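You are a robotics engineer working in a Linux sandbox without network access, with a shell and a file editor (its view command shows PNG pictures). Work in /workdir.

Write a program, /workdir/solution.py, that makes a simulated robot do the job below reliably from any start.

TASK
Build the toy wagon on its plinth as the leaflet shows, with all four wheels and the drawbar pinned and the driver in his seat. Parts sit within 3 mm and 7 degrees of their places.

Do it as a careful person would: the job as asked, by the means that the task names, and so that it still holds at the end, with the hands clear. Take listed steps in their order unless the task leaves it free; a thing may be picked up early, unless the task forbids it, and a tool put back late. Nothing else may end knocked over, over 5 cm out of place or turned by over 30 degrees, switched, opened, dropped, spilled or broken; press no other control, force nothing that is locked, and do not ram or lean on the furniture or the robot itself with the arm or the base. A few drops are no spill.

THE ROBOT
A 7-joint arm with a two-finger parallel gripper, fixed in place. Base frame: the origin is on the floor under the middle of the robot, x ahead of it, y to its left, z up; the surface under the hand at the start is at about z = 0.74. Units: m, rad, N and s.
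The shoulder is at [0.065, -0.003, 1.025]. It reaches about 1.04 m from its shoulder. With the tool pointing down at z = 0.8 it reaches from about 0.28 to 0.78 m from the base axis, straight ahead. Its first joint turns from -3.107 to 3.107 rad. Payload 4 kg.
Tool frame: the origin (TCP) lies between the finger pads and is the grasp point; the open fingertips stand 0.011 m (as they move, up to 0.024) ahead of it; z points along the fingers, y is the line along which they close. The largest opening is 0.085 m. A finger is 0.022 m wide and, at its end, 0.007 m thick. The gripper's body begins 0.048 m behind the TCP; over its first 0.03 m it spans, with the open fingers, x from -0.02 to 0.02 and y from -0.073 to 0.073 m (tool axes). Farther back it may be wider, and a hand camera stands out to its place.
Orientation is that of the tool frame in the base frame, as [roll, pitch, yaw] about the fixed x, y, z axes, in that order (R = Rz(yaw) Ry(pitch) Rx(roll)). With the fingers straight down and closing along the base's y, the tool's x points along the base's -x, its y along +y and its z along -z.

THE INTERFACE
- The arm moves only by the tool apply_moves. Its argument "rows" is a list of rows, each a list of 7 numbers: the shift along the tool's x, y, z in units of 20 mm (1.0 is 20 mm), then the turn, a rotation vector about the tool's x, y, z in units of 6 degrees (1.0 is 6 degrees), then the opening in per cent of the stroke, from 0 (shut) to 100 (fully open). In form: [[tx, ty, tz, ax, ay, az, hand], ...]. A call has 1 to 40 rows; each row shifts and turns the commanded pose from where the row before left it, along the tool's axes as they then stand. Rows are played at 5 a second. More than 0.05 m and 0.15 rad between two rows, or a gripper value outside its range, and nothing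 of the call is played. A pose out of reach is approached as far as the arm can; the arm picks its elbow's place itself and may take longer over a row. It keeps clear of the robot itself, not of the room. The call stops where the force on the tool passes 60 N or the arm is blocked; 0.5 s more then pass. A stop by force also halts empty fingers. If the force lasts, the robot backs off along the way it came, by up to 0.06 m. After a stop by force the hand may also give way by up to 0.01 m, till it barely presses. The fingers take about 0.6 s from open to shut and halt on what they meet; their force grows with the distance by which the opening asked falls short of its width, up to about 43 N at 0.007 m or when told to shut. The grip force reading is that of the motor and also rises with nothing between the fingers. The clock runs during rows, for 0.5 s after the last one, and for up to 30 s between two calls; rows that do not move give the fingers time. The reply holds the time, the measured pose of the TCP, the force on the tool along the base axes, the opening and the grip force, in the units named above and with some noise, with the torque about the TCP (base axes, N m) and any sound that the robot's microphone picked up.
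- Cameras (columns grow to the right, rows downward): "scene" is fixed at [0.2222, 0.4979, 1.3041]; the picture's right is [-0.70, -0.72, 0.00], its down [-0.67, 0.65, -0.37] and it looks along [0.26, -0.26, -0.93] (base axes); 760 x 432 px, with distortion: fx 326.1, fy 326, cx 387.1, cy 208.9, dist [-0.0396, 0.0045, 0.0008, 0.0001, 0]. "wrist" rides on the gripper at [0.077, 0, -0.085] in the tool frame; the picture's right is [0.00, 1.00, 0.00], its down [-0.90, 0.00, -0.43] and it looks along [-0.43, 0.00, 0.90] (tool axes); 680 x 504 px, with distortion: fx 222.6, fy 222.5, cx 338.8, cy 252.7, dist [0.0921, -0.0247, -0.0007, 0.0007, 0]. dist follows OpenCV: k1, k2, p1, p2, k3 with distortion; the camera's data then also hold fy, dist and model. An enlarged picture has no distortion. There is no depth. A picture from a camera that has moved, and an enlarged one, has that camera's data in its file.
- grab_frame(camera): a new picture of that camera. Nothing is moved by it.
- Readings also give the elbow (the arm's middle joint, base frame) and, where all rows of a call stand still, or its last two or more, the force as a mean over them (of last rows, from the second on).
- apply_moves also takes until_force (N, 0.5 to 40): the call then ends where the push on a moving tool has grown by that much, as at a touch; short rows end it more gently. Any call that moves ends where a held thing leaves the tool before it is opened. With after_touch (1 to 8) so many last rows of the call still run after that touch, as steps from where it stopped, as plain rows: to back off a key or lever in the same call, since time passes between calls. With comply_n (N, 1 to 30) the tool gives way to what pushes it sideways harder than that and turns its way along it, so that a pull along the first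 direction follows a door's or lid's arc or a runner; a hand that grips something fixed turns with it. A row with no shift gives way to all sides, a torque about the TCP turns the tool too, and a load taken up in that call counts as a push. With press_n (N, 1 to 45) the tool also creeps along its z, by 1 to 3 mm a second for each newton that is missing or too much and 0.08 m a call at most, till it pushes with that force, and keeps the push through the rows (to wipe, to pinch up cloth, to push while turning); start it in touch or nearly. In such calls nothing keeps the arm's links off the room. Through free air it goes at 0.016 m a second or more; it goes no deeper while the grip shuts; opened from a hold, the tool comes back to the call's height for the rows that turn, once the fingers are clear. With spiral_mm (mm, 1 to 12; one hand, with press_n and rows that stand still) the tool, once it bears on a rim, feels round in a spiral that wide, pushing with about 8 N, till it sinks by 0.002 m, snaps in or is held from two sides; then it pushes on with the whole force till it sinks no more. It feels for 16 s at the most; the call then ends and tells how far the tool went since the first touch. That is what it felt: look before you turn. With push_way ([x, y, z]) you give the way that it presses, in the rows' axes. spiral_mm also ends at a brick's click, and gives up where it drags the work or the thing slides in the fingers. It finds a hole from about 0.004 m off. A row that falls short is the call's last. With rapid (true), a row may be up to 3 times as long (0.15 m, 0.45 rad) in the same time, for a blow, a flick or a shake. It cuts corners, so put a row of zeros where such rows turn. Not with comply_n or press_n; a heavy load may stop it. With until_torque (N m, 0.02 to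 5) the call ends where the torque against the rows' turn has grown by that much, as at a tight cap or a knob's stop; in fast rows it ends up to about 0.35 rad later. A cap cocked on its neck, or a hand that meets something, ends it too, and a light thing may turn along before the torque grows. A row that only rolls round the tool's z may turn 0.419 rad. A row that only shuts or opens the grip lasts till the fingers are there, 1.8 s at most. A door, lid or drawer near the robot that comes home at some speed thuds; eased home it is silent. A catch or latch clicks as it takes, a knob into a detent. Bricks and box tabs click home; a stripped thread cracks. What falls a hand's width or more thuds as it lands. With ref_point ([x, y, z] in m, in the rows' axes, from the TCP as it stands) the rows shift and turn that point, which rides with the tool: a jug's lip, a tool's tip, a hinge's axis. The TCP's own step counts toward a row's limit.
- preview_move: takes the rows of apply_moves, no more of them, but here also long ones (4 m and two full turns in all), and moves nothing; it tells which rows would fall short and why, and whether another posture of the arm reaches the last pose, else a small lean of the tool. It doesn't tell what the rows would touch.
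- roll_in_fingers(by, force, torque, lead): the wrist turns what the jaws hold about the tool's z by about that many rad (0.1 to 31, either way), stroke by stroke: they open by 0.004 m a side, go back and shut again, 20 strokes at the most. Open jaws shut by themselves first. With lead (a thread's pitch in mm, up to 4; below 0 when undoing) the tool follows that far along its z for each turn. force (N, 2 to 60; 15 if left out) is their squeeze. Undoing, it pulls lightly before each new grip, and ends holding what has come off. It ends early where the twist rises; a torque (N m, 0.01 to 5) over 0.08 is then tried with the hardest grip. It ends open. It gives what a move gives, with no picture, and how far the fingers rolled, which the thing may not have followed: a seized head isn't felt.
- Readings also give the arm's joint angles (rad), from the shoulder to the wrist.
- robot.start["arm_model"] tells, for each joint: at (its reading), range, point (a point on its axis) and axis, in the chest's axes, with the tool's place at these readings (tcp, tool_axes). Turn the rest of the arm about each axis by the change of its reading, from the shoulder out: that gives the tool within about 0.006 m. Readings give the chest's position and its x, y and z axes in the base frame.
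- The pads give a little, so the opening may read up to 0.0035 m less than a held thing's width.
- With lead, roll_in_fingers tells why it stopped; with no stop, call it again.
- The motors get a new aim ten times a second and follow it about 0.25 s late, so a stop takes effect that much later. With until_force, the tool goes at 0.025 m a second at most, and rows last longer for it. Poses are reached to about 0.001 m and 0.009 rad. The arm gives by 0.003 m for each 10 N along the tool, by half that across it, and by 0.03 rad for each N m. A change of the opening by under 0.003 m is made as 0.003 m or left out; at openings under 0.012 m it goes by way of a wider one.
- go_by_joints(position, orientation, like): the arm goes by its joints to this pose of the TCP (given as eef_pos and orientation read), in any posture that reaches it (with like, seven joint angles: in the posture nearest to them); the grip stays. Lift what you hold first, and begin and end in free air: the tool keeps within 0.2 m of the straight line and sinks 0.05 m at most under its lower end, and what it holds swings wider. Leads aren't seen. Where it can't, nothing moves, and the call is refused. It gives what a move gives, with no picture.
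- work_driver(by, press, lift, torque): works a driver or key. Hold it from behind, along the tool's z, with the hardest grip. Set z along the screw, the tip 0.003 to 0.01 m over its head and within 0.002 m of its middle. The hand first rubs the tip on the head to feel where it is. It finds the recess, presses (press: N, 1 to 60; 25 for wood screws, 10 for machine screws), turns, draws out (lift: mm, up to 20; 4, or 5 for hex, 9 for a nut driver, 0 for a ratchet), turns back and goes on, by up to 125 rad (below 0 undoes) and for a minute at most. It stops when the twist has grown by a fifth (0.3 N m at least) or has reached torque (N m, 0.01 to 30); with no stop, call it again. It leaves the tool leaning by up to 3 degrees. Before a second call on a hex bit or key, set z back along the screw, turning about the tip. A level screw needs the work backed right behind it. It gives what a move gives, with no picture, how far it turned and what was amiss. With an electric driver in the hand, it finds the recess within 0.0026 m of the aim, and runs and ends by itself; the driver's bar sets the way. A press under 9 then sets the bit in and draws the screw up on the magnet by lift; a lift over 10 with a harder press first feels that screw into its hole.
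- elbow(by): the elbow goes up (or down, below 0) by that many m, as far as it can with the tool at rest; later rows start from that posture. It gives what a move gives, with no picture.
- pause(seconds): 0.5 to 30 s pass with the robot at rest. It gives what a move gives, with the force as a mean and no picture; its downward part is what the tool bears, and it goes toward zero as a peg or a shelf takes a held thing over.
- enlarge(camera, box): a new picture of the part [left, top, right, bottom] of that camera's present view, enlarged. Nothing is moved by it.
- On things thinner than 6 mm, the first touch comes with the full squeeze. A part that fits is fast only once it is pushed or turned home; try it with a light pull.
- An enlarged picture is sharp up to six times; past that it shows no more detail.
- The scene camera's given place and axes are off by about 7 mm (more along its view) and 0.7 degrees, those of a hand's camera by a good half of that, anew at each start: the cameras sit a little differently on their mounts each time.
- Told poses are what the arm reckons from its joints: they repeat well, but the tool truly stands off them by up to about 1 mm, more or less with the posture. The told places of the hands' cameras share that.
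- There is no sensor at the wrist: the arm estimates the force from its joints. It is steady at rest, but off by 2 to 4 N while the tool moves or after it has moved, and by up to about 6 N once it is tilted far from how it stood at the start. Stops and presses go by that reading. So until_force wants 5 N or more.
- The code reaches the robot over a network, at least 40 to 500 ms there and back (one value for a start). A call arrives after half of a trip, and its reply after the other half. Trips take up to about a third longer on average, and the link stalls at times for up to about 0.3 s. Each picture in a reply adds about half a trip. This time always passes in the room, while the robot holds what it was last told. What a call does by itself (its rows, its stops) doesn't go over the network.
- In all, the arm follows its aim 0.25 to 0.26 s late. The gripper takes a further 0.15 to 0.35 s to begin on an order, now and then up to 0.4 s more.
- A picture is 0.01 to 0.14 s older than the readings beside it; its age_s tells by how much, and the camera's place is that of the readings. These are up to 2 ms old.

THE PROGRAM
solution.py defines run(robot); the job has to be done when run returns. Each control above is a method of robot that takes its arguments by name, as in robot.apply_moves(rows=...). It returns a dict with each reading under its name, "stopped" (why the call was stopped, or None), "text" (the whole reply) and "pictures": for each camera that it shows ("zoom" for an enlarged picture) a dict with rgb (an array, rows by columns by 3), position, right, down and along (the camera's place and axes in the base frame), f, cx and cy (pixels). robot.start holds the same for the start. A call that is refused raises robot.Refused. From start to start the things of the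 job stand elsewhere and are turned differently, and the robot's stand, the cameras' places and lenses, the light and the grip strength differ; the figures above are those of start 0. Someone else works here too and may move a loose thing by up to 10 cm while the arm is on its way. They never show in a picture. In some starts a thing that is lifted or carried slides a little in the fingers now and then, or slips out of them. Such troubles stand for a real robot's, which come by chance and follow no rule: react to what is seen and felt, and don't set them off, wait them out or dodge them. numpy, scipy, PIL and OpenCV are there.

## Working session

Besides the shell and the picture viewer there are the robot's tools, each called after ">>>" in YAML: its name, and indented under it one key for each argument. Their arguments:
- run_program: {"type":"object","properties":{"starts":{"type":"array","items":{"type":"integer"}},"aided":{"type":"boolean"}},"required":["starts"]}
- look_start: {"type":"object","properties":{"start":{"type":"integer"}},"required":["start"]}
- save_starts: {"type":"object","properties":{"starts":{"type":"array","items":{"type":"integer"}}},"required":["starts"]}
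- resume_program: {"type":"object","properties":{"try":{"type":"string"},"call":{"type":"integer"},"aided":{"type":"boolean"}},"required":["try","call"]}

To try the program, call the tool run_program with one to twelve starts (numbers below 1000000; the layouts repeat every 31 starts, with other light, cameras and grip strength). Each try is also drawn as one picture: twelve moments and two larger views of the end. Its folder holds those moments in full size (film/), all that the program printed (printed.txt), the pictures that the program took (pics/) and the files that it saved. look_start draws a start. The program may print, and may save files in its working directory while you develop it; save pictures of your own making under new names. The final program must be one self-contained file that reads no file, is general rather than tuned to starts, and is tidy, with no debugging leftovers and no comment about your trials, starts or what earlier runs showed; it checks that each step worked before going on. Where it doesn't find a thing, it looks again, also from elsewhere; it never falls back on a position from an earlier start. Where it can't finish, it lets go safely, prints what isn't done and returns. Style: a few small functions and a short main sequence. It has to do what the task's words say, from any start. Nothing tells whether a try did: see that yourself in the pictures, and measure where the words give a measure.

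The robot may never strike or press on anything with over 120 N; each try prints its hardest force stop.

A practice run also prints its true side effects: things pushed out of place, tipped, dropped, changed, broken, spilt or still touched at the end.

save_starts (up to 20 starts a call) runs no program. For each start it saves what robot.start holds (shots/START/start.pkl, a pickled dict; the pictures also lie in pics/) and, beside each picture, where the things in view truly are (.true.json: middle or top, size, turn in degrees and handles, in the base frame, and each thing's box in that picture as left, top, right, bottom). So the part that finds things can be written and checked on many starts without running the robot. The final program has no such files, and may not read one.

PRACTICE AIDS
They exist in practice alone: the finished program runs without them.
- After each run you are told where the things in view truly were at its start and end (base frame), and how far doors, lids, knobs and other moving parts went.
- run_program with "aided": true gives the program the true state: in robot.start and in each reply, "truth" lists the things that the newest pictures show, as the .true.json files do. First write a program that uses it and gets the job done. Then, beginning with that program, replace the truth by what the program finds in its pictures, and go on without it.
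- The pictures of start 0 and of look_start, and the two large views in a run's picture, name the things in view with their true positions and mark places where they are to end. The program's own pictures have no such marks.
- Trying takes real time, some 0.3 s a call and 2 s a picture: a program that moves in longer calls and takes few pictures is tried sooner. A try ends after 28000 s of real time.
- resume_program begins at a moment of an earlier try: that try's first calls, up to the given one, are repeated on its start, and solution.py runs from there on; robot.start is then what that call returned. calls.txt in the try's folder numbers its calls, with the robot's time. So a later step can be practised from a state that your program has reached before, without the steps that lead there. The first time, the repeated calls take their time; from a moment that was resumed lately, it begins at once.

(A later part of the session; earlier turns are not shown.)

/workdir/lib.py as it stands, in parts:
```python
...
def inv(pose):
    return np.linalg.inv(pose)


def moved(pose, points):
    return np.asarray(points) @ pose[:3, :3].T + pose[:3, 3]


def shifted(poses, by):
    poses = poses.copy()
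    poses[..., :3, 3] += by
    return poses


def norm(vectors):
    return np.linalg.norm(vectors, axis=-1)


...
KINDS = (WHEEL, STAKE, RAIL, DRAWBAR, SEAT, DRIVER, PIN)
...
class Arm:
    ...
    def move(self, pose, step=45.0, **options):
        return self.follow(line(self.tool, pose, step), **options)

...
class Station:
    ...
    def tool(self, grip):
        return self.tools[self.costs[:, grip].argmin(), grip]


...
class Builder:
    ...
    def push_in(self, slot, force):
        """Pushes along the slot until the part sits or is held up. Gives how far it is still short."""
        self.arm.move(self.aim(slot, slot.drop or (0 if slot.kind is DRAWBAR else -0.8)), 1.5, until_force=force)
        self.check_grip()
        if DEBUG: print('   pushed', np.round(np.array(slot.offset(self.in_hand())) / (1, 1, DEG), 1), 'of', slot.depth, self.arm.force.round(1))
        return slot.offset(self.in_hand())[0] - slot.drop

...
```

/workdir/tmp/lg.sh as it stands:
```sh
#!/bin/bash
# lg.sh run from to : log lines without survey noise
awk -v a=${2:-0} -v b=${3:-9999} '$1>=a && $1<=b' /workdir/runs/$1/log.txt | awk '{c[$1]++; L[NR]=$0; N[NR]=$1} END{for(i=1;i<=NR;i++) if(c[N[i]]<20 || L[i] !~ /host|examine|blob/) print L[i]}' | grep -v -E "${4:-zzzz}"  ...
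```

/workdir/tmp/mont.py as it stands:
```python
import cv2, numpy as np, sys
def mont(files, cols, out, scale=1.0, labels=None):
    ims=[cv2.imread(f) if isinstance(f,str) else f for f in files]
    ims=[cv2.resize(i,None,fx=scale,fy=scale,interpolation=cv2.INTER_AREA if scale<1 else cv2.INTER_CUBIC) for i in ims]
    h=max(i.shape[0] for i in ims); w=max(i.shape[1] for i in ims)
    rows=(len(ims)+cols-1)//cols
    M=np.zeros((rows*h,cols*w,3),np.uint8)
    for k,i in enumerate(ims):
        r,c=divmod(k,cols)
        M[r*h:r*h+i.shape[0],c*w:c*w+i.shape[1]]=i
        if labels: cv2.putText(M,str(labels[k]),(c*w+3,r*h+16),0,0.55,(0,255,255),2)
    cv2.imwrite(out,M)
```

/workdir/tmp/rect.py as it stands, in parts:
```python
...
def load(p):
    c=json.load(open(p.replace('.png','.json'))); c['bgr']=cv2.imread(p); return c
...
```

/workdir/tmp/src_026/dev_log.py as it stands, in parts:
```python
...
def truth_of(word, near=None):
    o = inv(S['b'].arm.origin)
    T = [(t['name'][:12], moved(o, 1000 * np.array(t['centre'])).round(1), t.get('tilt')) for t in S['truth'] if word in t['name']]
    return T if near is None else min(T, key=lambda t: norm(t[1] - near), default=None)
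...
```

```bash
cd /workdir && cat tmp/lay.py | head -40; cat tmp/dbg.py; cat tmp/t8.py
```

```text
from dbg import *
class R: pass
def layout(s):
    st=pickle.load(open(f'/workdir/shots/{s}/start.pkl','rb')); T=[]
    for f in glob.glob(f'/workdir/shots/{s}/pics/*.true.json'):
        t=json.load(open(f)); t=t['things'] if isinstance(t,dict) else t
        T+=[x for x in t if not any(y['name']==x['name'] and y['centre']==x['centre'] for y in T)]
    w=1000*np.array([t['centre'] for t in T if 'wheel' in t['name']]); c=w.mean(0); yaw=[t['yaw'] for t in T if 'wheel' in t['name']][0]*DEG
    r=R(); r.start=st; arm=Arm(r); W=frame((c[0],c[1],815),Z*yaw); arm.rebase(W)
    return arm,[(t['name'],moved(inv(W),1000*np.array(t['centre'])),t['tilt'],t['yaw']-yaw/DEG) for t in T],len(w)
if __name__=='__main__':
  for s in map(int,sys.argv[1:]):
    a,T,n=layout(s); sp=lambda p:round(sum(a.links[:2])-a.posture(upright(0,p))[1])
    print(s,n,a.shoulder.round(),[sp((62,y,11)) for y in (84,-84)],sorted((sp(t[1]+18*Z),t[0][-5:]) for t in T if sp(t[1]+18*Z)<20 and 'leaf' not in t[0]))
import sys,json,glob,time,pickle; sys.path.insert(0,'/workdir'); sys.path.insert(0,'/workdir/tmp')
from lib import *
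import lib
from mont import mont
np.set_printoptions(precision=2,suppress=True,linewidth=170)
def loadpic(f):
    c=json.load(open(f.replace('.png','.json'))); c['rgb']=cv2.imread(f)[...,::-1].copy()
    for k in('position','right','down','along'): c[k]=np.array(c[k])
    return c
def overlay(view,things,others=(),gain=1.3,sc=1,im=None):
    if im is None: im=cv2.resize(np.clip(view.rgb[...,::-1]*gain,0,255).astype(np.uint8),None,fx=sc,fy=sc,interpolation=cv2.INTER_CUBIC)
    for t in things:
        p,o,g,f,gr=match_edges(t,view,[x for x in others if x is not t],0.6)
        for q,gg,ff,r in zip(view.pixels(p),g,f,gr):
            cv2.circle(im,tuple(np.round(((q+0.5)*sc-0.5)*8).astype(int)),8,(0,255,0) if ff and abs(gg)<0.3+0.8*r else (255,0,255),-1,cv2.LINE_AA,3)
    return im
def survey(s):
    d=pickle.load(open(f'/workdir/data/survey/{s}.pkl','rb'))
    V=[View(dict(rgb=v['rgb'],f=v['f'],cx=v['centre'][0],cy=v['centre'][1]),v['camera'],Thing(finger_shape(85),v['tool']),d['white']) for v in d['views']]
    T=[]
    for v in d['views']:
        tr=v['truth']; tr=tr['things'] if isinstance(tr,dict) else tr
        for t in tr:
            c=moved(inv(d['W']),1000*np.array(t['centre']))
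            if not any(n==t['name'] and norm(c-q)<9 for n,q,_ in T): T.append((t['name'],c,t))
    return d,V,T
class Rec:
    def __init__(s,run):
        s.dir='/workdir/runs/'+run; d=pickle.load(open(s.dir+'/states.pkl','rb')); s.start=d['start']; d['states']=[x for x in d['states'] if x['pos'] is not None]; s.S={x['n']:x for x in d['states']}
        F=sorted(glob.glob(s.dir+'/pics/*_zoom.png'),key=lambda f:int(f.split('/')[-1].split('_')[0]))
        k=next(i for i,f in enumerate(F) if np.allclose(json.load(open(f[:-3]+'json'))['position'],d['states'][0]['pos'],atol=1e-6))
        s.F=dict(zip(s.S,F[k:]))
    def get(s,n):
        st=s.S[n]; arm=Arm(s); arm.rebase(st['origin']); arm.mount_error=st['err']; arm.white=st['white']; arm.opening=st['opening']; arm.joints=st['joints']
        v=arm.view_of(loadpic(s.F[n])); B=Builder(arm); b=B.bench
        b.parts=[Part(KINDS[k],p) for k,p in st['parts']]
        for f,p in zip(b.fixtures,st['fix']): f.pose=p
        if st['held']:
            k,B.grasp,B.width=st['held']; B.held=Part(KINDS[k],arm.tool@B.grasp)
        return v,B
    def raw(s,n): return cv2.imread(s.F[n])
    def truth(s,n):
        st=s.S[n]; return [(t['name'],moved(inv(st['origin']),1000*np.array(t['centre'])).round(1),t['tilt'],round(t['yaw']-heading(st['origin'][:3,0])/DEG)) for t in st['truth'] or []]
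def after(run,n):
    R=Rec(run); v,B=R.get(n); st=[s for s in pickle.load(open(R.dir+'/states.pkl','rb'))['states'] if s['n']==n+1][0]
    B.bench.parts=[Part(KINDS[k],p) for k,p in st['parts']]
    for f,p in zip(B.bench.fixtures,st['fix']): f.pose=p
    return B
import sys,os; sys.path.insert(0,'/workdir/tmp')
from lay import *
def world(s):
    arm,T,_=layout(s); B=Builder(arm); b=B.bench
    b.parts=[Part(h.kind,h.pose) for h in b.holders if h.kind in (WHEEL,STAKE)]
    for n,c,tilt,yaw in T:
        k=next((k for k in (PIN,RAIL,DRAWBAR,SEAT,DRIVER) if k.name in n),None)
        if not k: continue
        p=frame(turn=Z*yaw*DEG)@frame(turn=X*tilt*DEG) if k in(PIN,DRIVER) else frame(turn=Z*(yaw+90)*DEG)
        part=Part(k,shifted(p,c-moved(p,k.shape.middle))); r=b.rested(part)
        if r is not None: part.pose=r
        b.parts.append(part)
    return B
def dry(B,verbose=False):
    b=B.bench; n=0; notes=[]
    for slot in b.places:
      for k in range(8):
        if b.is_filled(slot): break
        parts,tr=B.choose(slot)
        if not parts: notes.append('(missing %s)'%slot.kind.name); b.parts.append(Part(slot.kind,slot.pose)); break
        if tr is None:
            t=time.time(); sh=next(((p,x) for p in parts if b.is_loose(p) and (x:=next(shoves(B.arm,b,p),None))),None)
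            if sh:
                p,(st,sf,pr)=sh; sf=sf/2 if pr else sf-5*unit(sf); notes.append('SHOVE %s %s by %s z %s %.0fs'%(p.kind.name,p.middle[:2].round(),sf[:2].round(),st[:3,2].round(1),time.time()-t)); p.pose=shifted(p.pose,sf); continue
            notes.append('NO PLAN %s for %d %s'%(parts[0].kind.name,b.places.index(slot),[(p.middle.round().tolist(),p.pose[:3,2].round(1).tolist()) for p in parts])); b.parts.remove(parts[0]); continue
        a,g,e=tr; n+=1; c=a.costs[:,g].min(),e.costs[:,g].min()
        if verbose or max(c)>13: notes.append('%s%s g%d %s %.0f>%s %.0f'%('ASIDE ' if a.kind is not slot.kind else '',a.kind.name,g,a.part.middle[:2].round().astype(int),c[0],e.pose[:2,3].round().astype(int),c[1]))
        a.part.pose=e.slot.pose if e.slot else e.pose
    return n,notes
if __name__=='__main__':
  lib.DEBUG=False
  for s in map(int,sys.argv[1:]):
    t=time.time(); n,notes=dry(world(s)); print(s,n,'%.0fs'%(time.time()-t),'; '.join(notes),flush=True)
```

```bash
cd /workdir; export OMP_NUM_THREADS=1; cd tmp; ls ../shots | tr '\n' ' '; python lay.py $(ls ../shots | sort -n) 2>&1 | cut -c1-130 | awk '{print}' | sed -E 's/ +/ /g' | sort -k1,1n | cut -c1-90
```

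```text
0 1 10 1004 1008 105 109 11 12 13 136 14 15 16 17 18 19 2 20 21 22 23 24 25 26 27 28 29 3 30 310012 310016 31012 31016 4 43 5 6 7 74 8 9 0 4 [-608. 50. 210.] [55, 43] [(-12, 'chpin')]
1 4 [-608. -60. 210.] [41, 56] [(-60, 'river'), (-10, 'awbar')]
2 4 [-540. 0. 210.] [117, 117] []
3 4 [-632. 77. 210.] [32, 14] [(-86, 'chpin'), (-43, ' rail'), (0, 'wheel')]
4 4 [-609. -56. 210.] [41, 55] [(-7, 'stake'), (6, 'chpin'), (16, 'stake')]
5 4 [-571. -30. 210.] [83, 91] []
6 4 [-504. 13. 210.] [154, 150] []
7 4 [-616. -19. 210.] [40, 45] [(3, 'chpin'), (5, 'stake')]
8 4 [-588. -23. 210.] [67, 73] [(-33, 'chpin'), (-21, ' rail')]
9 4 [-454. 112. 210.] [207, 172] []
10 4 [-588. 42. 210.] [74, 63] [(-34, ' rail'), (-27, 'chpin')]
11 4 [-482. 12. 210.] [175, 172] []
12 4 [-640. 25. 210.] [22, 16] [(-24, ' rail'), (2, 'stake'), (12, 'wheel'), (13, 'chpin')
13 4 [-499. -28. 210.] [153, 161] []
14 4 [-544. 97. 210.] [119, 93] []
15 4 [-625. 50. 210.] [38, 26] [(-72, ' rail'), (-19, 'chpin'), (16, 'wheel')]
16 4 [-639. 118. 210.] [25, -2] [(-130, ' rail'), (-22, 'wheel'), (-13, 'chpin'), (2, ' ra
17 4 [-571. -50. 210.] [79, 92] [(-58, 'chpin'), (-44, 'chpin')]
18 4 [-564. -127. 210.] [65, 98] [(-13, 'stake'), (14, 'stake')]
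19 4 [-484. 71. 210.] [178, 157] []
20 4 [-546. 32. 210.] [115, 106] []
21 4 [-483. 58. 210.] [179, 162] []
22 4 [-475. -49. 210.] [171, 186] []
23 4 [-514. -48. 210.] [134, 148] []
24 4 [-531. 123. 210.] [131, 98] [(-14, ' rail')]
25 4 [-540. 25. 210.] [121, 114] []
26 4 [-492. 126. 210.] [169, 133] []
27 4 [-614. 113. 210.] [50, 23] [(-10, ' rail'), (5, 'wheel'), (11, ' rail')]
28 4 [-551. -43. 210.] [99, 111] []
29 4 [-541. -45. 210.] [109, 121] []
30 4 [-635. 56. 210.] [29, 16] [(-1, ' rail'), (5, 'chpin'), (5, 'wheel')]
43 4 [-640. 25. 210.] [22, 16] [(-24, ' rail'), (2, 'stake'), (11, 'wheel'), (13, 'chpin')
74 4 [-639. 25. 210.] [23, 17] [(-23, ' rail'), (3, 'stake'), (12, 'wheel'), (14, 'chpin')
105 4 [-646. 26. 210.] [17, 11] [(-28, ' rail'), (-25, 'chpin'), (-2, 'stake'), (6, 'wheel
109 4 [-630. 115. 210.] [34, 7] [(-122, ' rail'), (-13, 'wheel'), (-5, 'chpin'), (11, ' ra
136 4 [-643. 24. 210.] [19, 13] [(-26, ' rail'), (-23, 'chpin'), (0, 'stake'), (9, 'wheel'
1004 4 [-641. 25. 210.] [21, 16] [(-24, ' rail'), (-20, 'chpin'), (2, 'stake'), (11, 'whee
1008 4 [-633. 114. 210.] [31, 4] [(-123, ' rail'), (-15, 'wheel'), (-6, 'chpin'), (9, ' ra
31012 4 [-647. 27. 210.] [16, 9] [(-30, ' rail'), (-26, 'chpin'), (-3, 'stake'), (5, 'whee
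31016 4 [-633. 114. 210.] [31, 4] [(-123, ' rail'), (-15, 'wheel'), (-6, 'chpin'), (9, ' r
310012 4 [-644. 25. 210.] [18, 12] [(-27, ' rail'), (-24, 'chpin'), (-1, 'stake'), (8, 'wh
310016 4 [-638. 116. 210.] [26, -1] [(-128, ' rail'), (-20, 'wheel'), (-11, 'chpin'), (4, 
```

```bash
cd /workdir && grep -n -E "Setback|STEP|Astray|Shove" runs/031_start8/log.txt | awk '{$1="";print}' | tr '\n' ';' | sed -E 's/ +/ /g' | cut -c1-2500
```

```text
 22 STEP 0 wheel; 40 STEP 1 wheel; 57 STEP 2 wheel; 74 STEP 3 wheel; 78 STEP 3 wheel; 91 STEP 3 wheel; 111 STEP 4 linchpin; 115 STEP 4 linchpin; 142 STEP 4 linchpin; 179 STEP 5 linchpin; 184 STEP 5 linchpin; 202 STEP 5 linchpin; 239 STEP 6 linchpin; 243 STEP 6 linchpin; 256 STEP 6 linchpin; 261 STEP 6 linchpin; 280 STEP 6 linchpin; 322 STEP 7 linchpin; 327 STEP 7 linchpin; 340 STEP 7 linchpin; 345 STEP 7 linchpin; 362 STEP 7 linchpin; 399 STEP 8 drawbar; 403 STEP 8 drawbar; 420 STEP 8 drawbar; 424 STEP 8 drawbar; 442 STEP 9 linchpin; 447 STEP 9 linchpin; 461 STEP 9 linchpin; 465 STEP 9 linchpin; 483 STEP 9 linchpin; 520 STEP 10 stake; 537 STEP 11 stake; 554 STEP 12 stake; 572 STEP 13 stake; 590 STEP 14 side rail; 594 STEP 14 side rail; 613 STEP 15 side rail; 617 STEP 15 side rail; 638 STEP 15 side rail; 686 Setback: no spare side rail is to be seen; 706 STEP 11 stake; 710 STEP 11 stake; 714 STEP 11 stake; 766 Astray [ 50. 51. -26. 75. 28. 42. -11.] [ 17. 238. 35.] [ 14. 240. 27.] [22. 46. 0. 76. -3. 39. 10.]; 779 Setback: no spare stake is to be seen; 817 Astray [ 43. 64. -11. 32. 10. 84. -7.] [89. 14. 41.] [91. 16. 57.] [ 3. 63. 0. 37. 0. 80. -3.]; 818 Astray [ 42. 64. -11. 34. 10. 82. -6.] [89. 14. 41.] [92. 12. 54.] [ 3. 63. 0. 37. 0. 80. -3.]; 821 Astray [45. 62. 1. 34. 1. 83. -5.] [89. 14. 41.] [89. 8. 61.] [ 3. 63. 0. 37. 0.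 80. -3.]; 821 Setback: the arm does not get where it should; 822 Astray [ 84. 25. 2. 80. 8. 62. -42.] [-150. 315. 215.] [-155. 310. 208.] [ 43. 27. 0. 76. 11. 66. -46.]; 866 Astray [ 48. 56. 10. 51. -8. 54. -28.] [146. 1. 48.] [151. 1. 59.] [ 3. 56. 0. 53. 2. 53. -34.]; 868 STEP 11 stake; 869 Astray [ 36. 56. -20. 48. 21. 76. 109.] [ 77. -25. 97.] [ 70. -25. 80.] [ 2. 53. 0. 47. 4. 75. 117.]; 871 Setback: things have moved at the stake; 920 STEP 11 stake; 946 Astray [ 34. 48. -8. 70. 9. 44. -32.] [ 86. -79. 45.] [ 90. -80. 58.] [ -4. 48. 0. 71. 3. 43. -28.]; 947 Astray [ 34. 48. -7. 70. 10. 43. -32.] [ 86. -79. 45.] [ 90. -81. 57.] [ -4. 48. 0. 71. 3. 43. -28.]; 950 Astray [ 41. 47. 6. 70. -6. 43. -21.] [ 86. -79. 45.] [ 91. -76. 57.] [ -4. 48. 0. 71. 3. 43. -28.]; 950 Setback: the arm does not get where it should; STEP 0 wheel; Astray [ 58. 55. 34. 58. -29. 74. -45.] [37. -4. 49.] [34. 4. 50.] [ 2. 53. 0. 57. 0. 70. -62.]; Astray [ 47. 41. 19. 83. -14. 58. -45.] [-67. -64. 49.] [-65. -74. 47.] [ -4. 40. 0. 84. 0. 56. -56.];
```

```bash
cd /workdir && tmp/lg.sh 031_start8 590 690 'host|loose' | head -80; python tmp/tn.py 2>&1 | head -3; cat tmp/tn.py tmp/show.py
```

```text
 590 examine stake [-8. -28. -12.] [-0.4 0.6 0.6] 0.87
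 590 STEP 14 side rail
 590 route 12.4 [([-30, -291, -56], 8, [37, 28, 49])]
 594 blob side rail [-30.5 -290. -57.9] [-0. -0. 1.] 0.97
 594 STEP 14 side rail
 594 route 12.4 [([-31, -290, -58], 8, [37, 28, 49])]
 596 track side rail [-31. -290.3 -57.9] 1
 600 shut 19.9 of 20 [-0.6 -0.6 -0. ] [1.5 -0.9 0.8]
 604 in hand [0.2 0.4 -0.1] [-0.3 0.1 0.1] 0.91 1
 607 pushed [2.2 0.6 0.6] of 12 [1.1 -0.6 8.1]
 609 pushed [-0.3 0.6 0.2] of 12 [0.1 -0.5 8.3]
 613 examine side rail [36. 28. 49.] [0.4 0.7 0.4] 0.91
 613 STEP 15 side rail
 613 route 13.6 [([67, -388, -58], 5, [36, -28, 49])]
 617 blob side rail [66.4 -387.3 -57.8] [-0. 0.01 1. ] 0.93
 617 STEP 15 side rail
 617 route 13.6 [([66, -387, -58], 5, [36, -28, 49])]
 619 track side rail [66.4 -387.3 -57.6] 1
 623 shut 19.9 of 20 [0.3 0. -0.1] [0.4 1.1 2.3]
 627 in hand [-0.1 0.1 -0.2] [0.2 -0.2 -0. ] 0.94 1
 630 pushed [-0.1 0.7 0.3] of 12 [1.9 -1.2 2.7]
 634 examine side rail [37. -29. 49.] [-5.3 0.9 7.5] 0.64
 638 examine side rail [37. -29. 49.] [-5.1 0.2 8.6] 0.48
 638 STEP 15 side rail
 646 track driver [-205. 87.2 -36.6] 0.75
 650 blob side rail [19.9 -19.1 9.1] [-0.15 0.07 0.99] 0.05
 650 blob side rail [35.2 -38.5 21.9] [-0.22 0.86 0.46] 0.11
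 665 blob seat [47.2 -28.7 16. ] [0.83 0.03 0.56] 0.19
 665 blob side rail [32.5 -30. 41.4] [-0.23 0.27 0.94] 0.16
 673 blob side rail [39.3 -7.9 -0.7] [0.33 0.12 0.94] 0
 673 blob side rail [63.8 -2.3 5.1] [0. 0. 1.] 0
 686 Setback: no spare side rail is to be seen
Traceback (most recent call last):
  File "/workdir/tmp/tn.py", line 3, in <module>
    run,word=sys.argv[1:3]; x,y,a,b=map(float,sys.argv[3:7]); last=np.array([x,y,-55])
from dbg import *
# tn.py run word x y n0 n1 : truth of the thing nearest to x,y per call
run,word=sys.argv[1:3]; x,y,a,b=map(float,sys.argv[3:7]); last=np.array([x,y,-55])
for st in pickle.load(open(f'/workdir/runs/{run}/states.pkl','rb'))['states']:
    if a<=st['n']<=b:
        T=[(moved(inv(st['origin']),1000*np.array(t['centre'])),t) for t in st['truth'] or [] if word in t['name']]
        if T:
            last,t=min(T,key=lambda t:norm(t[0]-last)); print(st['n'],st['call'][:3],last.round(1),t['tilt'],'o%.0f'%st['opening'],end=' | ')
print()
from dbg import *
# show.py run:n ... : pictures with the model as it stood one call later
ims=[];L=[]
for a in sys.argv[1:]:
    run,n=a.split(':'); n=int(n); R=Rec(run); v,B=R.get(n)
    nx=[s for s in pickle.load(open(R.dir+'/states.pkl','rb'))['states'] if s['n']==n+1]
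    if nx:
        st=nx[0]; B.bench.parts=[Part(KINDS[k],p) for k,p in st['parts']]
        for f,p in zip(B.bench.fixtures,st['fix']): f.pose=p
        if st['held'] and B.held: B.held.pose=B.arm.tool@st['held'][1]
    T=B.bench.parts+([B.held] if B.held else [])
    ims.append(overlay(v,T,B.bench.others()+T[-1:],gain=150/np.percentile(v.rgb,70))); L.append(a)
    if B.held: print(a,[t for t in R.truth(n) if norm(t[1]-B.held.middle)<40],B.held.middle)
mont(ims,min(len(ims),2 if len(ims)<5 else 3),'/workdir/tmp/a.png',0.85 if len(ims)<5 else 0.7,L)
```

```bash
cd /workdir/tmp && export OMP_NUM_THREADS=1; python show.py 031_start8:627 031_start8:634 031_start8:638 031_start8:650; python - <<'E'
from dbg import *
for st in pickle.load(open('/workdir/runs/031_start8/states.pkl','rb'))['states']:
    if 626<=st['n']<=672 and st['truth']:
        o=inv(st['origin'])
        T=[(t['name'][-5:],moved(o,1000*np.array(t['centre'])).round().astype(int).tolist(),t['tilt']) for t in st['truth'] if any(w in t['name'] for w in('rail','stake','chass'))]
        T=[t for t in T if t[1][1]<5]
        print(st['n'],st['call'][:3],round(st['opening']),T)
E
```

```text
031_start8:627 [('side rail', array([ 36.5, -28.3,  68.9]), 0, 90)] [ 36.4  -29.3   68.31]
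626 app 20 [('stake', [82, -27, 22], 0), (' rail', [36, -28, 68], 0)]
627 enl 20 [('stake', [82, -27, 22], 0), (' rail', [36, -28, 69], 0)]
628 app 20 [('stake', [82, -27, 22], 0), (' rail', [36, -28, 66], 0)]
629 app 20 [('stake', [82, -27, 22], 0), (' rail', [37, -28, 63], 1)]
630 app 20 [('stake', [82, -29, 22], 1), (' rail', [37, -29, 49], 1)]
631 app 20 [('stake', [79, -27, 23], 6), (' rail', [32, -29, 41], 13)]
632 app 29 [('stake', [79, -27, 23], 6), (' rail', [32, -29, 41], 13)]
633 app 29 [('stake', [79, -27, 23], 6), (' rail', [32, -29, 41], 13)]
634 enl 45 [('stake', [79, -27, 23], 6), (' rail', [32, -29, 41], 13)]
635 app 45 [('stake', [79, -27, 23], 6), (' rail', [32, -29, 41], 13)]
636 enl 85 [('stake', [79, -27, 23], 6), (' rail', [32, -29, 41], 13)]
637 app 85 [('stake', [79, -27, 23], 6), (' rail', [32, -29, 41], 13)]
638 enl 85 [('stake', [79, -27, 23], 6), (' rail', [32, -29, 41], 13)]
639 app 85 [('stake', [79, -27, 23], 6), (' rail', [32, -29, 41], 13)]
640 enl 85 [('stake', [79, -27, 23], 6), (' rail', [32, -29, 41], 13)]
641 app 85 [('stake', [79, -27, 23], 6), (' rail', [32, -29, 41], 13)]
642 enl 85 [('stake', [79, -27, 23], 6), (' rail', [32, -29, 41], 13)]
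643 app 85 [('stake', [79, -27, 23], 6), (' rail', [32, -29, 41], 13)]
644 enl 85 [('stake', [79, -27, 23], 6), (' rail', [32, -29, 41], 13)]
645 app 85 [('stake', [79, -27, 23], 6), (' rail', [32, -29, 41], 13)]
646 enl 85 [('stake', [79, -27, 23], 6), (' rail', [32, -29, 41], 13)]
647 app 85 [('stake', [79, -27, 23], 6), (' rail', [32, -29, 41], 13)]
648 enl 85 [('stake', [79, -27, 23], 6), (' rail', [32, -29, 41], 13)]
649 app 85 [('stake', [79, -27, 23], 6), (' rail', [32, -29, 41], 13)]
650 enl 85 [('stake', [79, -27, 23], 6), (' rail', [32, -29, 41], 13)]
651 app 85 [('stake', [79, -27, 23], 6), (' rail', [32, -29, 41], 13)]
652 enl 85 [('stake', [79, -27, 23], 6), (' rail', [32, -29, 41], 13)]
653 elb 85 [('stake', [79, -27, 23], 6), (' rail', [32, -29, 41], 13)]
654 app 85 [('stake', [79, -27, 23], 6), (' rail', [32, -29, 41], 13)]
655 app 85 [('stake', [79, -27, 23], 6), (' rail', [32, -29, 41], 13)]
656 enl 85 [('stake', [79, -27, 23], 6), (' rail', [32, -29, 41], 13)]
657 elb 85 [('stake', [79, -27, 23], 6), (' rail', [32, -29, 41], 13)]
658 app 85 [('stake', [79, -27, 23], 6), (' rail', [32, -29, 41], 13)]
659 enl 85 [('stake', [79, -27, 23], 6), (' rail', [32, -29, 41], 13)]
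660 app 85 [('stake', [79, -27, 23], 6), (' rail', [32, -29, 41], 13)]
661 enl 85 [('stake', [79, -27, 23], 6), (' rail', [32, -29, 41], 13)]
662 app 85 [('stake', [79, -27, 23], 6), (' rail', [32, -29, 41], 13)]
663 enl 85 [('stake', [79, -27, 23], 6), (' rail', [32, -29, 41], 13)]
664 app 85 [('stake', [79, -27, 23], 6), (' rail', [32, -29, 41], 13)]
665 enl 85 [('stake', [79, -27, 23], 6), (' rail', [32, -29, 41], 13)]
666 app 85 [('stake', [79, -27, 23], 6), (' rail', [32, -29, 41], 13)]
667 enl 85 [('stake', [79, -27, 23], 6), (' rail', [32, -29, 41], 13)]
668 app 85 [('stake', [79, -27, 23], 6), (' rail', [32, -29, 41], 13)]
669 enl 85 [('stake', [79, -27, 23], 6), (' rail', [32, -29, 41], 13)]
670 app 85 [('stake', [79, -27, 23], 6), (' rail', [32, -29, 41], 13)]
671 enl 85 [('stake', [79, -27, 23], 6), (' rail', [32, -29, 41], 13)]
672 app 85 [('stake', [79, -27, 23], 6), (' rail', [32, -29, 41], 13)]
```

View /workdir/tmp/a.png

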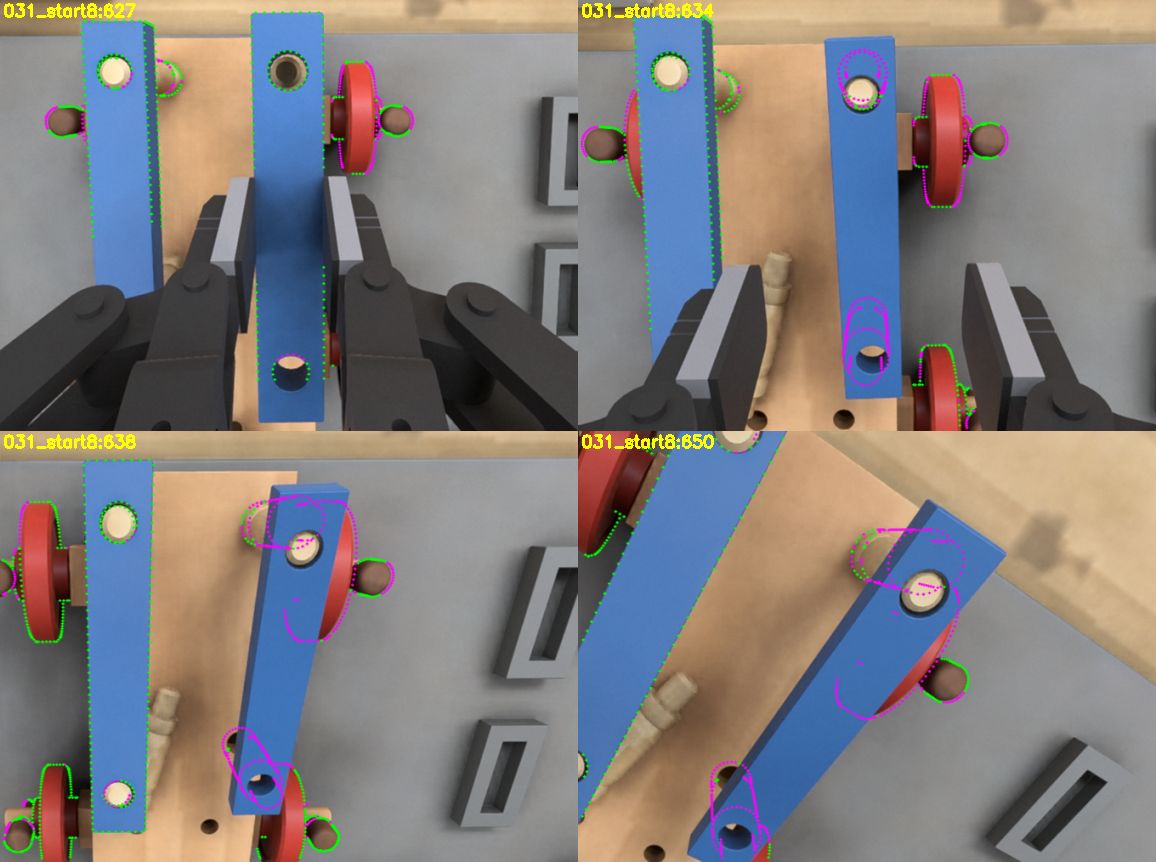

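```bash
cd /workdir/tmp && export OMP_NUM_THREADS=1; ./lg.sh 031_start8 572 590 'host|loose'; python show.py 031_start8:590 031_start8:604 031_start8:613 031_start8:617; python - <<'E'
from dbg import *
for st in pickle.load(open('/workdir/runs/031_start8/states.pkl','rb'))['states']:
    if 586<=st['n']<=616 and st['truth']:
        o=inv(st['origin'])
        T=[(moved(o,1000*np.array(t['centre'])).round().astype(int).tolist(),t['tilt']) for t in st['truth'] if any(w in t['name'] for w in('stake',))]
        print(st['n'],st['call'][:3],round(st['opening']),[t for t in T if t[0][0]<60],end=' | ')
E
```

```text
 572 examine stake [-8. 28. -12.] [-1.2 0.3 0.6] 0.92
 572 STEP 13 stake
 572 route 13 [([4, 345, -59], 4, [-8, -28, -12])]
 575 examine stake [5. 345. -59.] [-0.7 0.4 0.2] 0.99
 579 shut 14.9 of 15 [-0.6 -0. -0.7] [1. -0.7 1.6]
 583 in hand [-0.3 0.4 -0.2] [0.1 0.1 -0.2] 0.87 1
 586 pushed [0. 0.4 0.2] of 12 [0.4 1. 4.1]
 590 examine stake [-8. -28. -12.] [-0.4 0.6 0.6] 0.87
 590 STEP 14 side rail
 590 route 12.4 [([-30, -291, -56], 8, [37, 28, 49])]
031_start8:604 [('side rail', array([39.1, 28.4, 68.9]), 1, -90)] [38.8  27.82 68.71]
586 app 15 [([-8, 28, 22], 0), ([-8, -29, 22], 0)] | 587 app 15 [([-8, 28, 22], 0), ([-9, -28, 22], 0)] | 588 app 24 [([-8, 28, 22], 0), ([-9, -28, 22], 0)] | 589 app 24 [([-8, 28, 22], 0), ([-9, -28, 22], 0)] | 590 enl 46 [([-8, 28, 22], 0), ([-9, -28, 22], 0)] | 591 app 46 [([-8, 28, 22], 0), ([-9, -28, 22], 0)] | 592 enl 85 [([-8, 28, 22], 0), ([-9, -28, 22], 0)] | 593 app 85 [([-8, 28, 22], 0), ([-9, -28, 22], 0)] | 594 enl 85 [([-8, 28, 22], 0), ([-9, -28, 22], 0)] | 595 app 85 [([-8, 28, 22], 0), ([-9, -28, 22], 0)] | 596 enl 45 [([-8, 28, 22], 0), ([-9, -28, 22], 0)] | 597 app 45 [([-8, 28, 22], 0), ([-9, -28, 22], 0)] | 598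 app 29 [([-8, 28, 22], 0), ([-9, -28, 22], 0)] | 599 app 29 [([-8, 28, 22], 0), ([-9, -28, 22], 0)] | 600 app 29 [([-8, 28, 22], 0), ([-9, -28, 22], 0)] | 601 app 20 [([-8, 28, 22], 0), ([-9, -28, 22], 0)] | 602 app 20 [([-8, 28, 22], 0), ([-9, -28, 22], 0)] | 603 app 20 [([-8, 28, 22], 0), ([-9, -28, 22], 0)] | 604 enl 20 [([-8, 28, 22], 0), ([-9, -28, 22], 0)] | 605 app 20 [([-8, 28, 22], 0), ([-9, -28, 22], 0)] | 606 app 20 [([-8, 28, 22], 0), ([-9, -28, 22], 0)] | 607 app 20 [([-8, 28, 22], 0), ([-14, 14, 7], 90)] | 608 app 20 [([-8, 28, 22], 1), ([-14, 14, 7], 90)] | 609 app 20 [([-8, 28, 22], 0), ([-14, 14, 7], 90)] | 610 app 20 [([-8, 28, 22], 0), ([-14, 14, 7], 90)] | 611 app 29 [([-8, 28, 22], 0), ([-14, 14, 7], 90)] | 612 app 29 [([-8, 28, 22], 0), ([-14, 14, 7], 90)] | 613 enl 45 [([-8, 28, 22], 0), ([-14, 14, 7], 90)] | 614 app 45 [([-8, 28, 22], 0), ([-14, 14, 7], 90)] | 615 enl 85 [([-8, 28, 22], 0), ([-14, 14, 7], 90)] | 616 app 85 [([-8, 28, 22], 0), ([-14, 14, 7], 90)] | 
```

View /workdir/tmp/a.png

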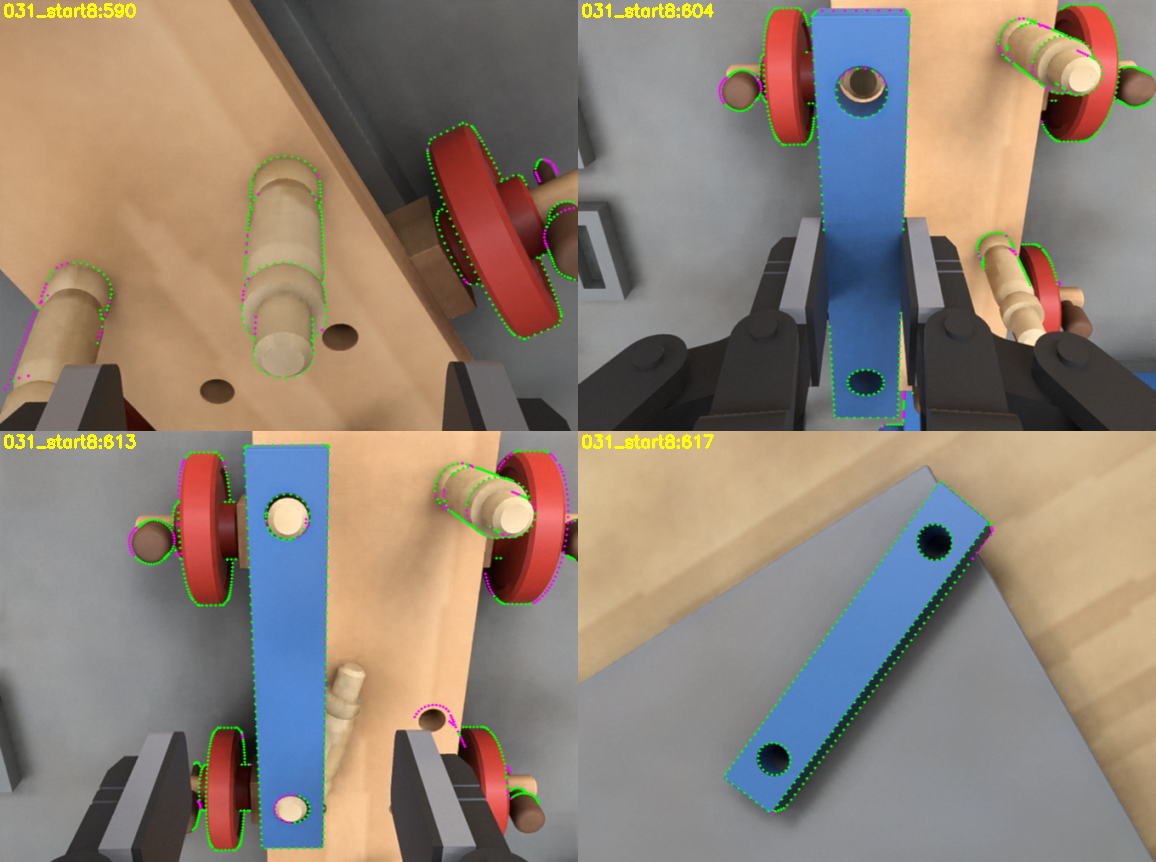

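```bash
cd /workdir/tmp && export OMP_NUM_THREADS=1; cat > ev.py <<'E'
from dbg import *
# ev.py RUNPREFIX... : things that moved while not held, and slips
from scipy.optimize import linear_sum_assignment as lsa
for pre in sys.argv[1:]:
  for d in sorted(glob.glob(f'/workdir/runs/{pre}*/states.pkl')):
    S=pickle.load(open(d,'rb'))['states']; out=[]; prev=None
    log=open(d.replace('states.pkl','log.txt')).read().split('\n')
    for st in S:
        if not st['truth'] or st['n']<12: continue
        o=inv(st['origin']); T=[(t['name'].split()[-1],moved(o,1000*np.array(t['centre'])),t['tilt']) for t in st['truth']]
        if prev:
            for name in {t[0] for t in T}:
                A=[t for t in prev if t[0]==name]; B=[t for t in T if t[0]==name]
                A2=[a for a in A if all(norm(a[1]-b[1])>9 for b in B)]; B2=[b for b in B if all(norm(a[1]-b[1])>9 for a in A)]
                if len(A2)==1 and len(B2)==1:
                    held=st['held'] and KINDS[st['held'][0]].name.split()[-1]==name
                    if (not held and norm(A2[0][1]-B2[0][1])<130) or (held and st['opening']<3 ):
                        out.append('%d %s %s>%s t%s'%(st['n'],name,A2[0][1].round().astype(int).tolist(),B2[0][1].round().astype(int).tolist(),B2[0][2]))
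                    elif held and any(l.startswith('%4d Setback'%st['n']) and 'slipped' in l for l in log):
                        out.append('%d SLIP %s %s>%s t%s'%(st['n'],name,A2[0][1].round().astype(int).tolist(),B2[0][1].round().astype(int).tolist(),B2[0][2]))
        prev=T
    print(d.split('/')[-2],'; '.join(out[:7]).replace(', ',','))
E
python ev.py 023 026 031
```

```text
023_start0 257 linchpin [-130,-306,-28]>[-129,-305,-37] t0
023_start10 266 linchpin [-129,-307,-27]>[-129,-306,-37] t0; 327 linchpin [-129,-306,-27]>[-129,-307,-37] t0
023_start12 
023_start17 440 linchpin [88,380,-56]>[126,373,-68] t88
023_start4 356 SLIP linchpin [-180,-370,-44]>[-122,-225,-56] t90
023_start5 
023_start6 198 linchpin [-168,98,-2]>[-203,159,-43] t135; 199 linchpin [-203,159,-43]>[-210,173,-58] t81; 304 linchpin [-129,264,-28]>[-129,265,-37] t0; 601 stake [-8,-28,22]>[1,-28,29] t16
023_start9 125 linchpin [-132,-305,-29]>[-131,-304,-38] t0
026_start1 425 linchpin [-129,347,-28]>[-128,346,-38] t0; 554 stake [41,-299,-46]>[41,-294,-56] t90; 558 linchpin [-88,1,-4]>[-63,-76,-26] t1; 667 linchpin [-88,1,-4]>[-63,-77,-26] t1
026_start12 291 linchpin [-47,-286,-56]>[-34,-366,-58] t81
026_start16 
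026_start17 325 linchpin [37,427,-55]>[40,333,-57] t81; 352 linchpin [88,380,-55]>[74,378,-55] t90; 353 linchpin [74,378,-55]>[63,377,-57] t81; 397 linchpin [-127,346,-26]>[-128,345,-36] t0; 474 linchpin [40,333,-57]>[40,321,-56] t86
026_start19 196 linchpin [-225,18,-58]>[-174,25,-56] t90; 474 linchpin [-186,-165,-56]>[-189,-204,-58] t81
026_start2 189 linchpin [-130,345,-27]>[-129,345,-37] t0; 428 linchpin [-68,281,-56]>[-63,264,-58] t82
026_start24 258 linchpin [-156,-395,-55]>[-217,-298,-57] t81; 260 linchpin [-1025,-308,-791]>[-1039,-308,-807] t87; 287 linchpin [-158,-393,-55]>[-168,-376,-55] t90; 370 linchpin [-37,-315,-55]>[5,-290,-55] t90; 438 linchpin [-160,-390,-55]>[-176,-361,-55] t90; 514 linchpin [-160,-389,-55]>[-168,-374,-55] t90; 569 wheel [63,60,-18]>[63,62,-27] t90
026_start27 242 linchpin [62,77,-14]>[63,78,-25] t0; 361 linchpin [-132,305,-28]>[-131,304,-37] t0; 699 rail [-43,-360,-58]>[-48,-353,-58] t0
026_start3 126 linchpin [-130,-305,-27]>[-130,-305,-37] t0; 243 linchpin [-130,304,-28]>[-129,305,-37] t0; 324 linchpin [-129,344,-27]>[-129,344,-37] t0
026_start30 113 linchpin [-4,137,-56]>[-64,151,-58] t81
031_start11 150 linchpin [-129,345,-28]>[-131,345,-37] t0; 448 SLIP drawbar [-210,121,-45]>[-208,122,-58] t0
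031_start13 248 linchpin [63,77,-16]>[62,78,-25] t1; 324 linchpin [62,-76,-16]>[62,-78,-25] t2
031_start14 
031_start15 
031_start16 238 linchpin [68,-82,-24]>[85,-82,-56] t90; 280 linchpin [-132,-303,-28]>[-132,-305,-37] t0; 317 linchpin [68,-82,-24]>[33,-98,-57] t84; 318 linchpin [33,-98,-57]>[-33,-60,-56] t90
031_start17 
031_start2 113 linchpin [-129,346,-28]>[-128,345,-37] t0; 220 linchpin [-99,-294,-56]>[-29,-236,-56] t89; 255 SLIP linchpin [-129,346,-8]>[-129,346,-37] t0; 571 SLIP stake [7,344,0]>[1,170,-55] t90
031_start23 
031_start24 262 linchpin [-128,-306,-28]>[-128,-305,-37] t0; 300 linchpin [63,-76,-14]>[63,-77,-25] t1; 341 linchpin [-128,-305,-28]>[-128,-306,-37] t0
031_start3 130 linchpin [-132,-304,-28]>[-131,-306,-37] t0; 406 SLIP linchpin [-93,286,-44]>[-102,246,-58] t81
031_start7 475 linchpin [-128,265,-27]>[-128,264,-36] t0
031_start8 607 stake [-9,-28,22]>[-14,14,7] t90; 631 rail [37,-29,49]>[32,-29,41] t13; 756 rail [30,-28,39]>[71,-75,43] t18; 764 rail [72,-77,42]>[74,-84,33] t23; 766 rail [74,-84,33]>[72,-78,42] t15; 813 rail [72,-78,42]>[95,-80,41] t17; 817 rail [95,-80,41]>[97,-64,60] t13
```

```bash
cd /workdir/tmp && export OMP_NUM_THREADS=1; ./lg.sh 023_start6 585 625 'host|loose|track'; python - <<'E'
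from dbg import *
for st in pickle.load(open('/workdir/runs/023_start6/states.pkl','rb'))['states']:
    if 597<=st['n']<=606 and st['truth']:
        o=inv(st['origin'])
        T=[(moved(o,1000*np.array(t['centre'])).round().astype(int).tolist(),t['tilt']) for t in st['truth'] if any(w in t['name'] for w in('stake','rail'))]
        print(st['n'],st['call'][:3],round(st['opening']),T)
E
sed -n '606,610p' ../runs/031_start8/calls.txt | cut -c1-250; ls ../runs/031_start8
```

```text
 588 blob side rail [81.2 -264. -57.9] [0. -0. 1.] 0.95
 588 STEP 14 side rail
 588 route 12.1 [([81, -264, -58], 8, [37, 28, 49])]
 594 shut 20.1 of 20 [0.2 0.1 0.4] [0.3 0.3 1.4]
 598 in hand [-0.1 0.1 -0.1] [-0.2 -0. 0.1] 0.98 1
 601 pushed [0.1 0.4 0.3] of 12 [-0.6 -0.1 2.1]
 605 examine side rail [37. 27. 49.] [0.7 0.5 0.4] 0.88
 605 STEP 15 side rail
 605 route 12.7 [([31, -380, -57], 8, [37, -29, 49])]
 609 blob side rail [30.8 -380.2 -57.8] [-0. -0. 1.] 0.89
 609 STEP 15 side rail
 609 route 12.7 [([31, -380, -58], 8, [37, -29, 49])]
 615 shut 20.1 of 20 [0.8 -0.2 -0.1] [-0.1 -0.9 1.1]
 619 in hand [0.1 0.1 -0.2] [-0.2 0.3 -0. ] 0.98 1
 622 stopped: row 7: force
 622 pushed [14.6 1.2 0.4] of 12 [-0.9 -0.1 3.9]
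 624 in hand [-0.2 -0. -0.3] [-0.4 -0.5 -0.1] 0.99 1
597 app 20 [([-8, -28, 22], 0), ([-8, 29, 22], 0), ([82, -27, 22], 0), ([82, 28, 22], 0), ([37, 29, 68], 0), ([31, -380, -58], 0)]
598 enl 20 [([-8, -28, 22], 0), ([-8, 29, 22], 0), ([82, -27, 22], 0), ([82, 28, 22], 0), ([37, 29, 68], 0), ([31, -380, -58], 0)]
599 app 20 [([-8, -28, 22], 0), ([-8, 29, 22], 0), ([82, -27, 22], 0), ([82, 28, 22], 0), ([37, 27, 66], 1), ([31, -380, -58], 0)]
600 app 20 [([-8, -28, 22], 0), ([-8, 29, 22], 0), ([82, -27, 22], 0), ([82, 28, 22], 0), ([37, 27, 63], 0), ([31, -380, -58], 0)]
601 app 20 [([1, -28, 29], 16), ([-8, 28, 22], 0), ([83, -28, 22], 0), ([83, 28, 22], 1), ([36, 28, 50], 0), ([31, -380, -58], 0)]
602 app 20 [([1, -28, 29], 16), ([-8, 28, 22], 0), ([83, -28, 22], 0), ([83, 28, 22], 0), ([38, 28, 49], 0), ([31, -380, -58], 0)]
603 app 29 [([1, -28, 29], 16), ([-8, 28, 22], 0), ([83, -28, 22], 0), ([83, 28, 22], 0), ([38, 28, 49], 0), ([31, -380, -58], 0)]
604 app 29 [([1, -28, 29], 16), ([-8, 28, 22], 0), ([83, -28, 22], 0), ([83, 28, 22], 0), ([38, 28, 49], 0), ([31, -380, -58], 0)]
605 enl 45 [([1, -28, 29], 16), ([-8, 28, 22], 0), ([83, -28, 22], 0), ([83, 28, 22], 0), ([38, 28, 49], 0), ([31, -380, -58], 0)]
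606 app 45 [([1, -28, 29], 16), ([-8, 28, 22], 0), ([83, -28, 22], 0), ([83, 28, 22], 0), ([38, 28, 49], 0), ([31, -380, -58], 0)]
606 1348.1 s apply_moves
607 1350.8 s apply_moves
608 1354.8 s apply_moves
609 1355.7 s apply_moves
610 1357.4 s apply_moves
calls.txt
film
film.png
log.txt
pics
printed.txt
solution.py
states.pkl
```

```bash
cd /workdir && cat > src/dev_x.py <<'E'
RESUME=('031_start8',606)
def EXPERIMENT(B):
    arm=B.arm; slot=B.bench.places[14]
    def rep(tag):
        print(tag, arm.tool[:3,3].round(1), arm.force.round(1), [(t[1].tolist(),t[2]) for t in truth_of('stake') if t[1][1]<20 or t[2]>5], [(t[1].tolist(),t[2]) for t in truth_of('chass')], S['last'].get('sound'))
    rep('S')
    for k in range(9):
        arm.move(shifted(arm.tool,-1.5*Z),1.6,until_force=8); rep('k%d'%k)
E
./build.sh src/dev_log.py src/dev_x.py; cat build.sh
```

```text
#!/bin/bash
# build.sh [dev files...]
cd /workdir
python3 - "$@" <<'P'
import glob,sys
body='\n\n'.join(open(f).read() for f in sorted(glob.glob('src/[0-9]*.py')))
open('lib.py','w').write(body)
open('solution.py','w').write('\n\n'.join([body]+[open(f).read() for f in sys.argv[1:]]))
P
python3 -c "import solution"
```

>>> resume_program:
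  try: "031_start8"
  call: 606
  aided: true

```text
start 8: the program ran to its end; ended at 1358 s after 10 calls; force stops 0; side effects: wagon rail1 is still touched; picture: runs/032_start8/film.png
truly, at the start (base frame, m): wooden linchpin middle [0.285, 0.734, 0.759], turned 44.0 degrees; wooden linchpin middle [0.273, 0.554, 0.759], turned -80.0 degrees; wooden linchpin middle [0.639, 0.066, 0.759], turned -107.0 degrees; wooden linchpin middle [0.676, 0.092, 0.759], turned 110.0 degrees; wagon wheel middle [0.323, 0.526, 0.783], turned 42.0 degrees; wagon wheel middle [0.39, 0.586, 0.783], turned 42.0 degrees; wagon wheel middle [0.584, 0.236, 0.783], turned 42.0 degrees; wagon wheel middle [0.651, 0.296, 0.783], turned 42.0 degrees; turned stake middle [0.231, 0.645, 0.789], turned -48.0 degrees; turned stake middle [0.265, 0.675, 0.789], turned -48.0 degrees; turned stake middle [0.261, 0.612, 0.789], turned -48.0 degrees; turned stake middle [0.295, 0.642, 0.789], turned -48.0 degrees; side rail middle [0.516, 0.298, 0.757], turned 125.0 degrees; side rail middle [0.8, 0.172, 0.757], turned 63.0 degrees; drawbar middle [0.228, 0.442, 0.757], turned 64.0 degrees; wagon seat middle [0.328, 0.298, 0.773], turned -67.0 degrees
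truly, at the end (base frame, m): wooden linchpin middle [0.426, 0.356, 0.812], turned 41.0 degrees; wooden linchpin middle [0.486, 0.514, 0.79], turned 99.0 degrees; wooden linchpin middle [0.59, 0.399, 0.79], turned 77.0 degrees; wooden linchpin middle [0.497, 0.316, 0.79], turned 119.0 degrees; wagon wheel middle [0.405, 0.418, 0.787], turned 42.0 degrees; wagon wheel middle [0.498, 0.501, 0.787], turned -138.0 degrees; wagon wheel middle [0.486, 0.329, 0.787], turned -138.0 degrees; wagon wheel middle [0.579, 0.411, 0.787], turned 42.0 degrees; turned stake middle [0.468, 0.43, 0.837], turned -82.0 degrees; turned stake middle [0.504, 0.388, 0.837], turned 27.0 degrees; turned stake middle [0.572, 0.449, 0.837], turned -33.0 degrees; turned stake middle [0.534, 0.49, 0.837], turned -81.0 degrees; side rail middle [0.502, 0.46, 0.865], turned -48.0 degrees; side rail middle [0.8, 0.172, 0.757], turned 63.0 degrees; drawbar middle [0.397, 0.33, 0.792], turned -48.0 degrees; wagon seat middle [0.472, 0.197, 0.776], turned -48.0 degrees
607:S [35.9 26.9 82.9] [-0.4  0.2  1. ] [([-8.9, -28.0, 21.9], 0), ([81.8, -27.3, 21.9], 0)] [] None | 608:k0 [36.  26.6 81.7] [-0.4 -0.7 -0.3] [([-8.9, -28.0, 21.9], 0), ([81.8, -27.3, 21.9], 0)] [] None | 609:k1 [36.2 27.4 80. ] [1.5 0.9 2.1] [([-8.9, -28.0, 21.9], 0), ([82.5, -28.0, 21.9], 0)] [] None | 610:k2 [36.2 26.7 78.4] [0.7 0.7 0.3] [([-8.9, -28.0, 21.9], 0), ([82.5, -28.0, 21.9], 0)] [] None | 611:k3 [36.2 26.7 77.3] [ 1.3 -0.2  0.6] [([-8.9, -28.0, 21.9], 0), ([82.5, -28.0, 21.9], 0)] [] None | 612:k4 [36.1 26.9 75.2] [ 0.6 -1.2  1.6] [([-8.9, -28.0, 21.9], 0), ([82.5, -28.0, 21.9], 0)] [] None | 613:k5 [35.9 26.9 74. ] [ 0.6 -0.4  1.1] [([-8.9, -28.0, 21.9], 0), ([82.5, -28.0, 21.9], 0)] [] None | 614:k6 [36.  26.8 72.6] [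 1.2 -0.1  0.3] [([-8.9, -28.0, 21.9], 0), ([82.5, -28.0, 21.9], 0)] [] None | 615:k7 [36.  27.  70.6] [ 2.1 -0.8  0.9] [([-8.9, -28.0, 21.9], 0), ([82.5, -28.0, 21.9], 0)] [] None | 616:k8 [36.3 27.2 69.8] [ 1.  -0.8  1.7] [([-8.9, -28.0, 21.9], 0), ([82.5, -28.0, 21.9], 0)] [] None | 10 calls 22s cpu 1s
```

```bash
cd /workdir && cat > src/dev_x.py <<'E'
RESUME=('031_start8',606)
def EXPERIMENT(B):
    arm=B.arm; slot=B.bench.places[14]
    def rep(tag):
        print(tag, arm.tool[:3,3].round(1), arm.force.round(1), [(t[1].tolist(),t[2]) for t in truth_of('stake') if t[1][1]<20 or t[2]>5], S['last']['text'][:100] if 'sound' in S['last']['text'] else '')
    B.push_in(slot,8); rep('push')
    for k in range(4):
        arm.move(shifted(arm.tool,11*Z),1.5); B.push_in(slot,8); rep('again')
E
./build.sh src/dev_log.py src/dev_x.py
```

```text
(no output)
```

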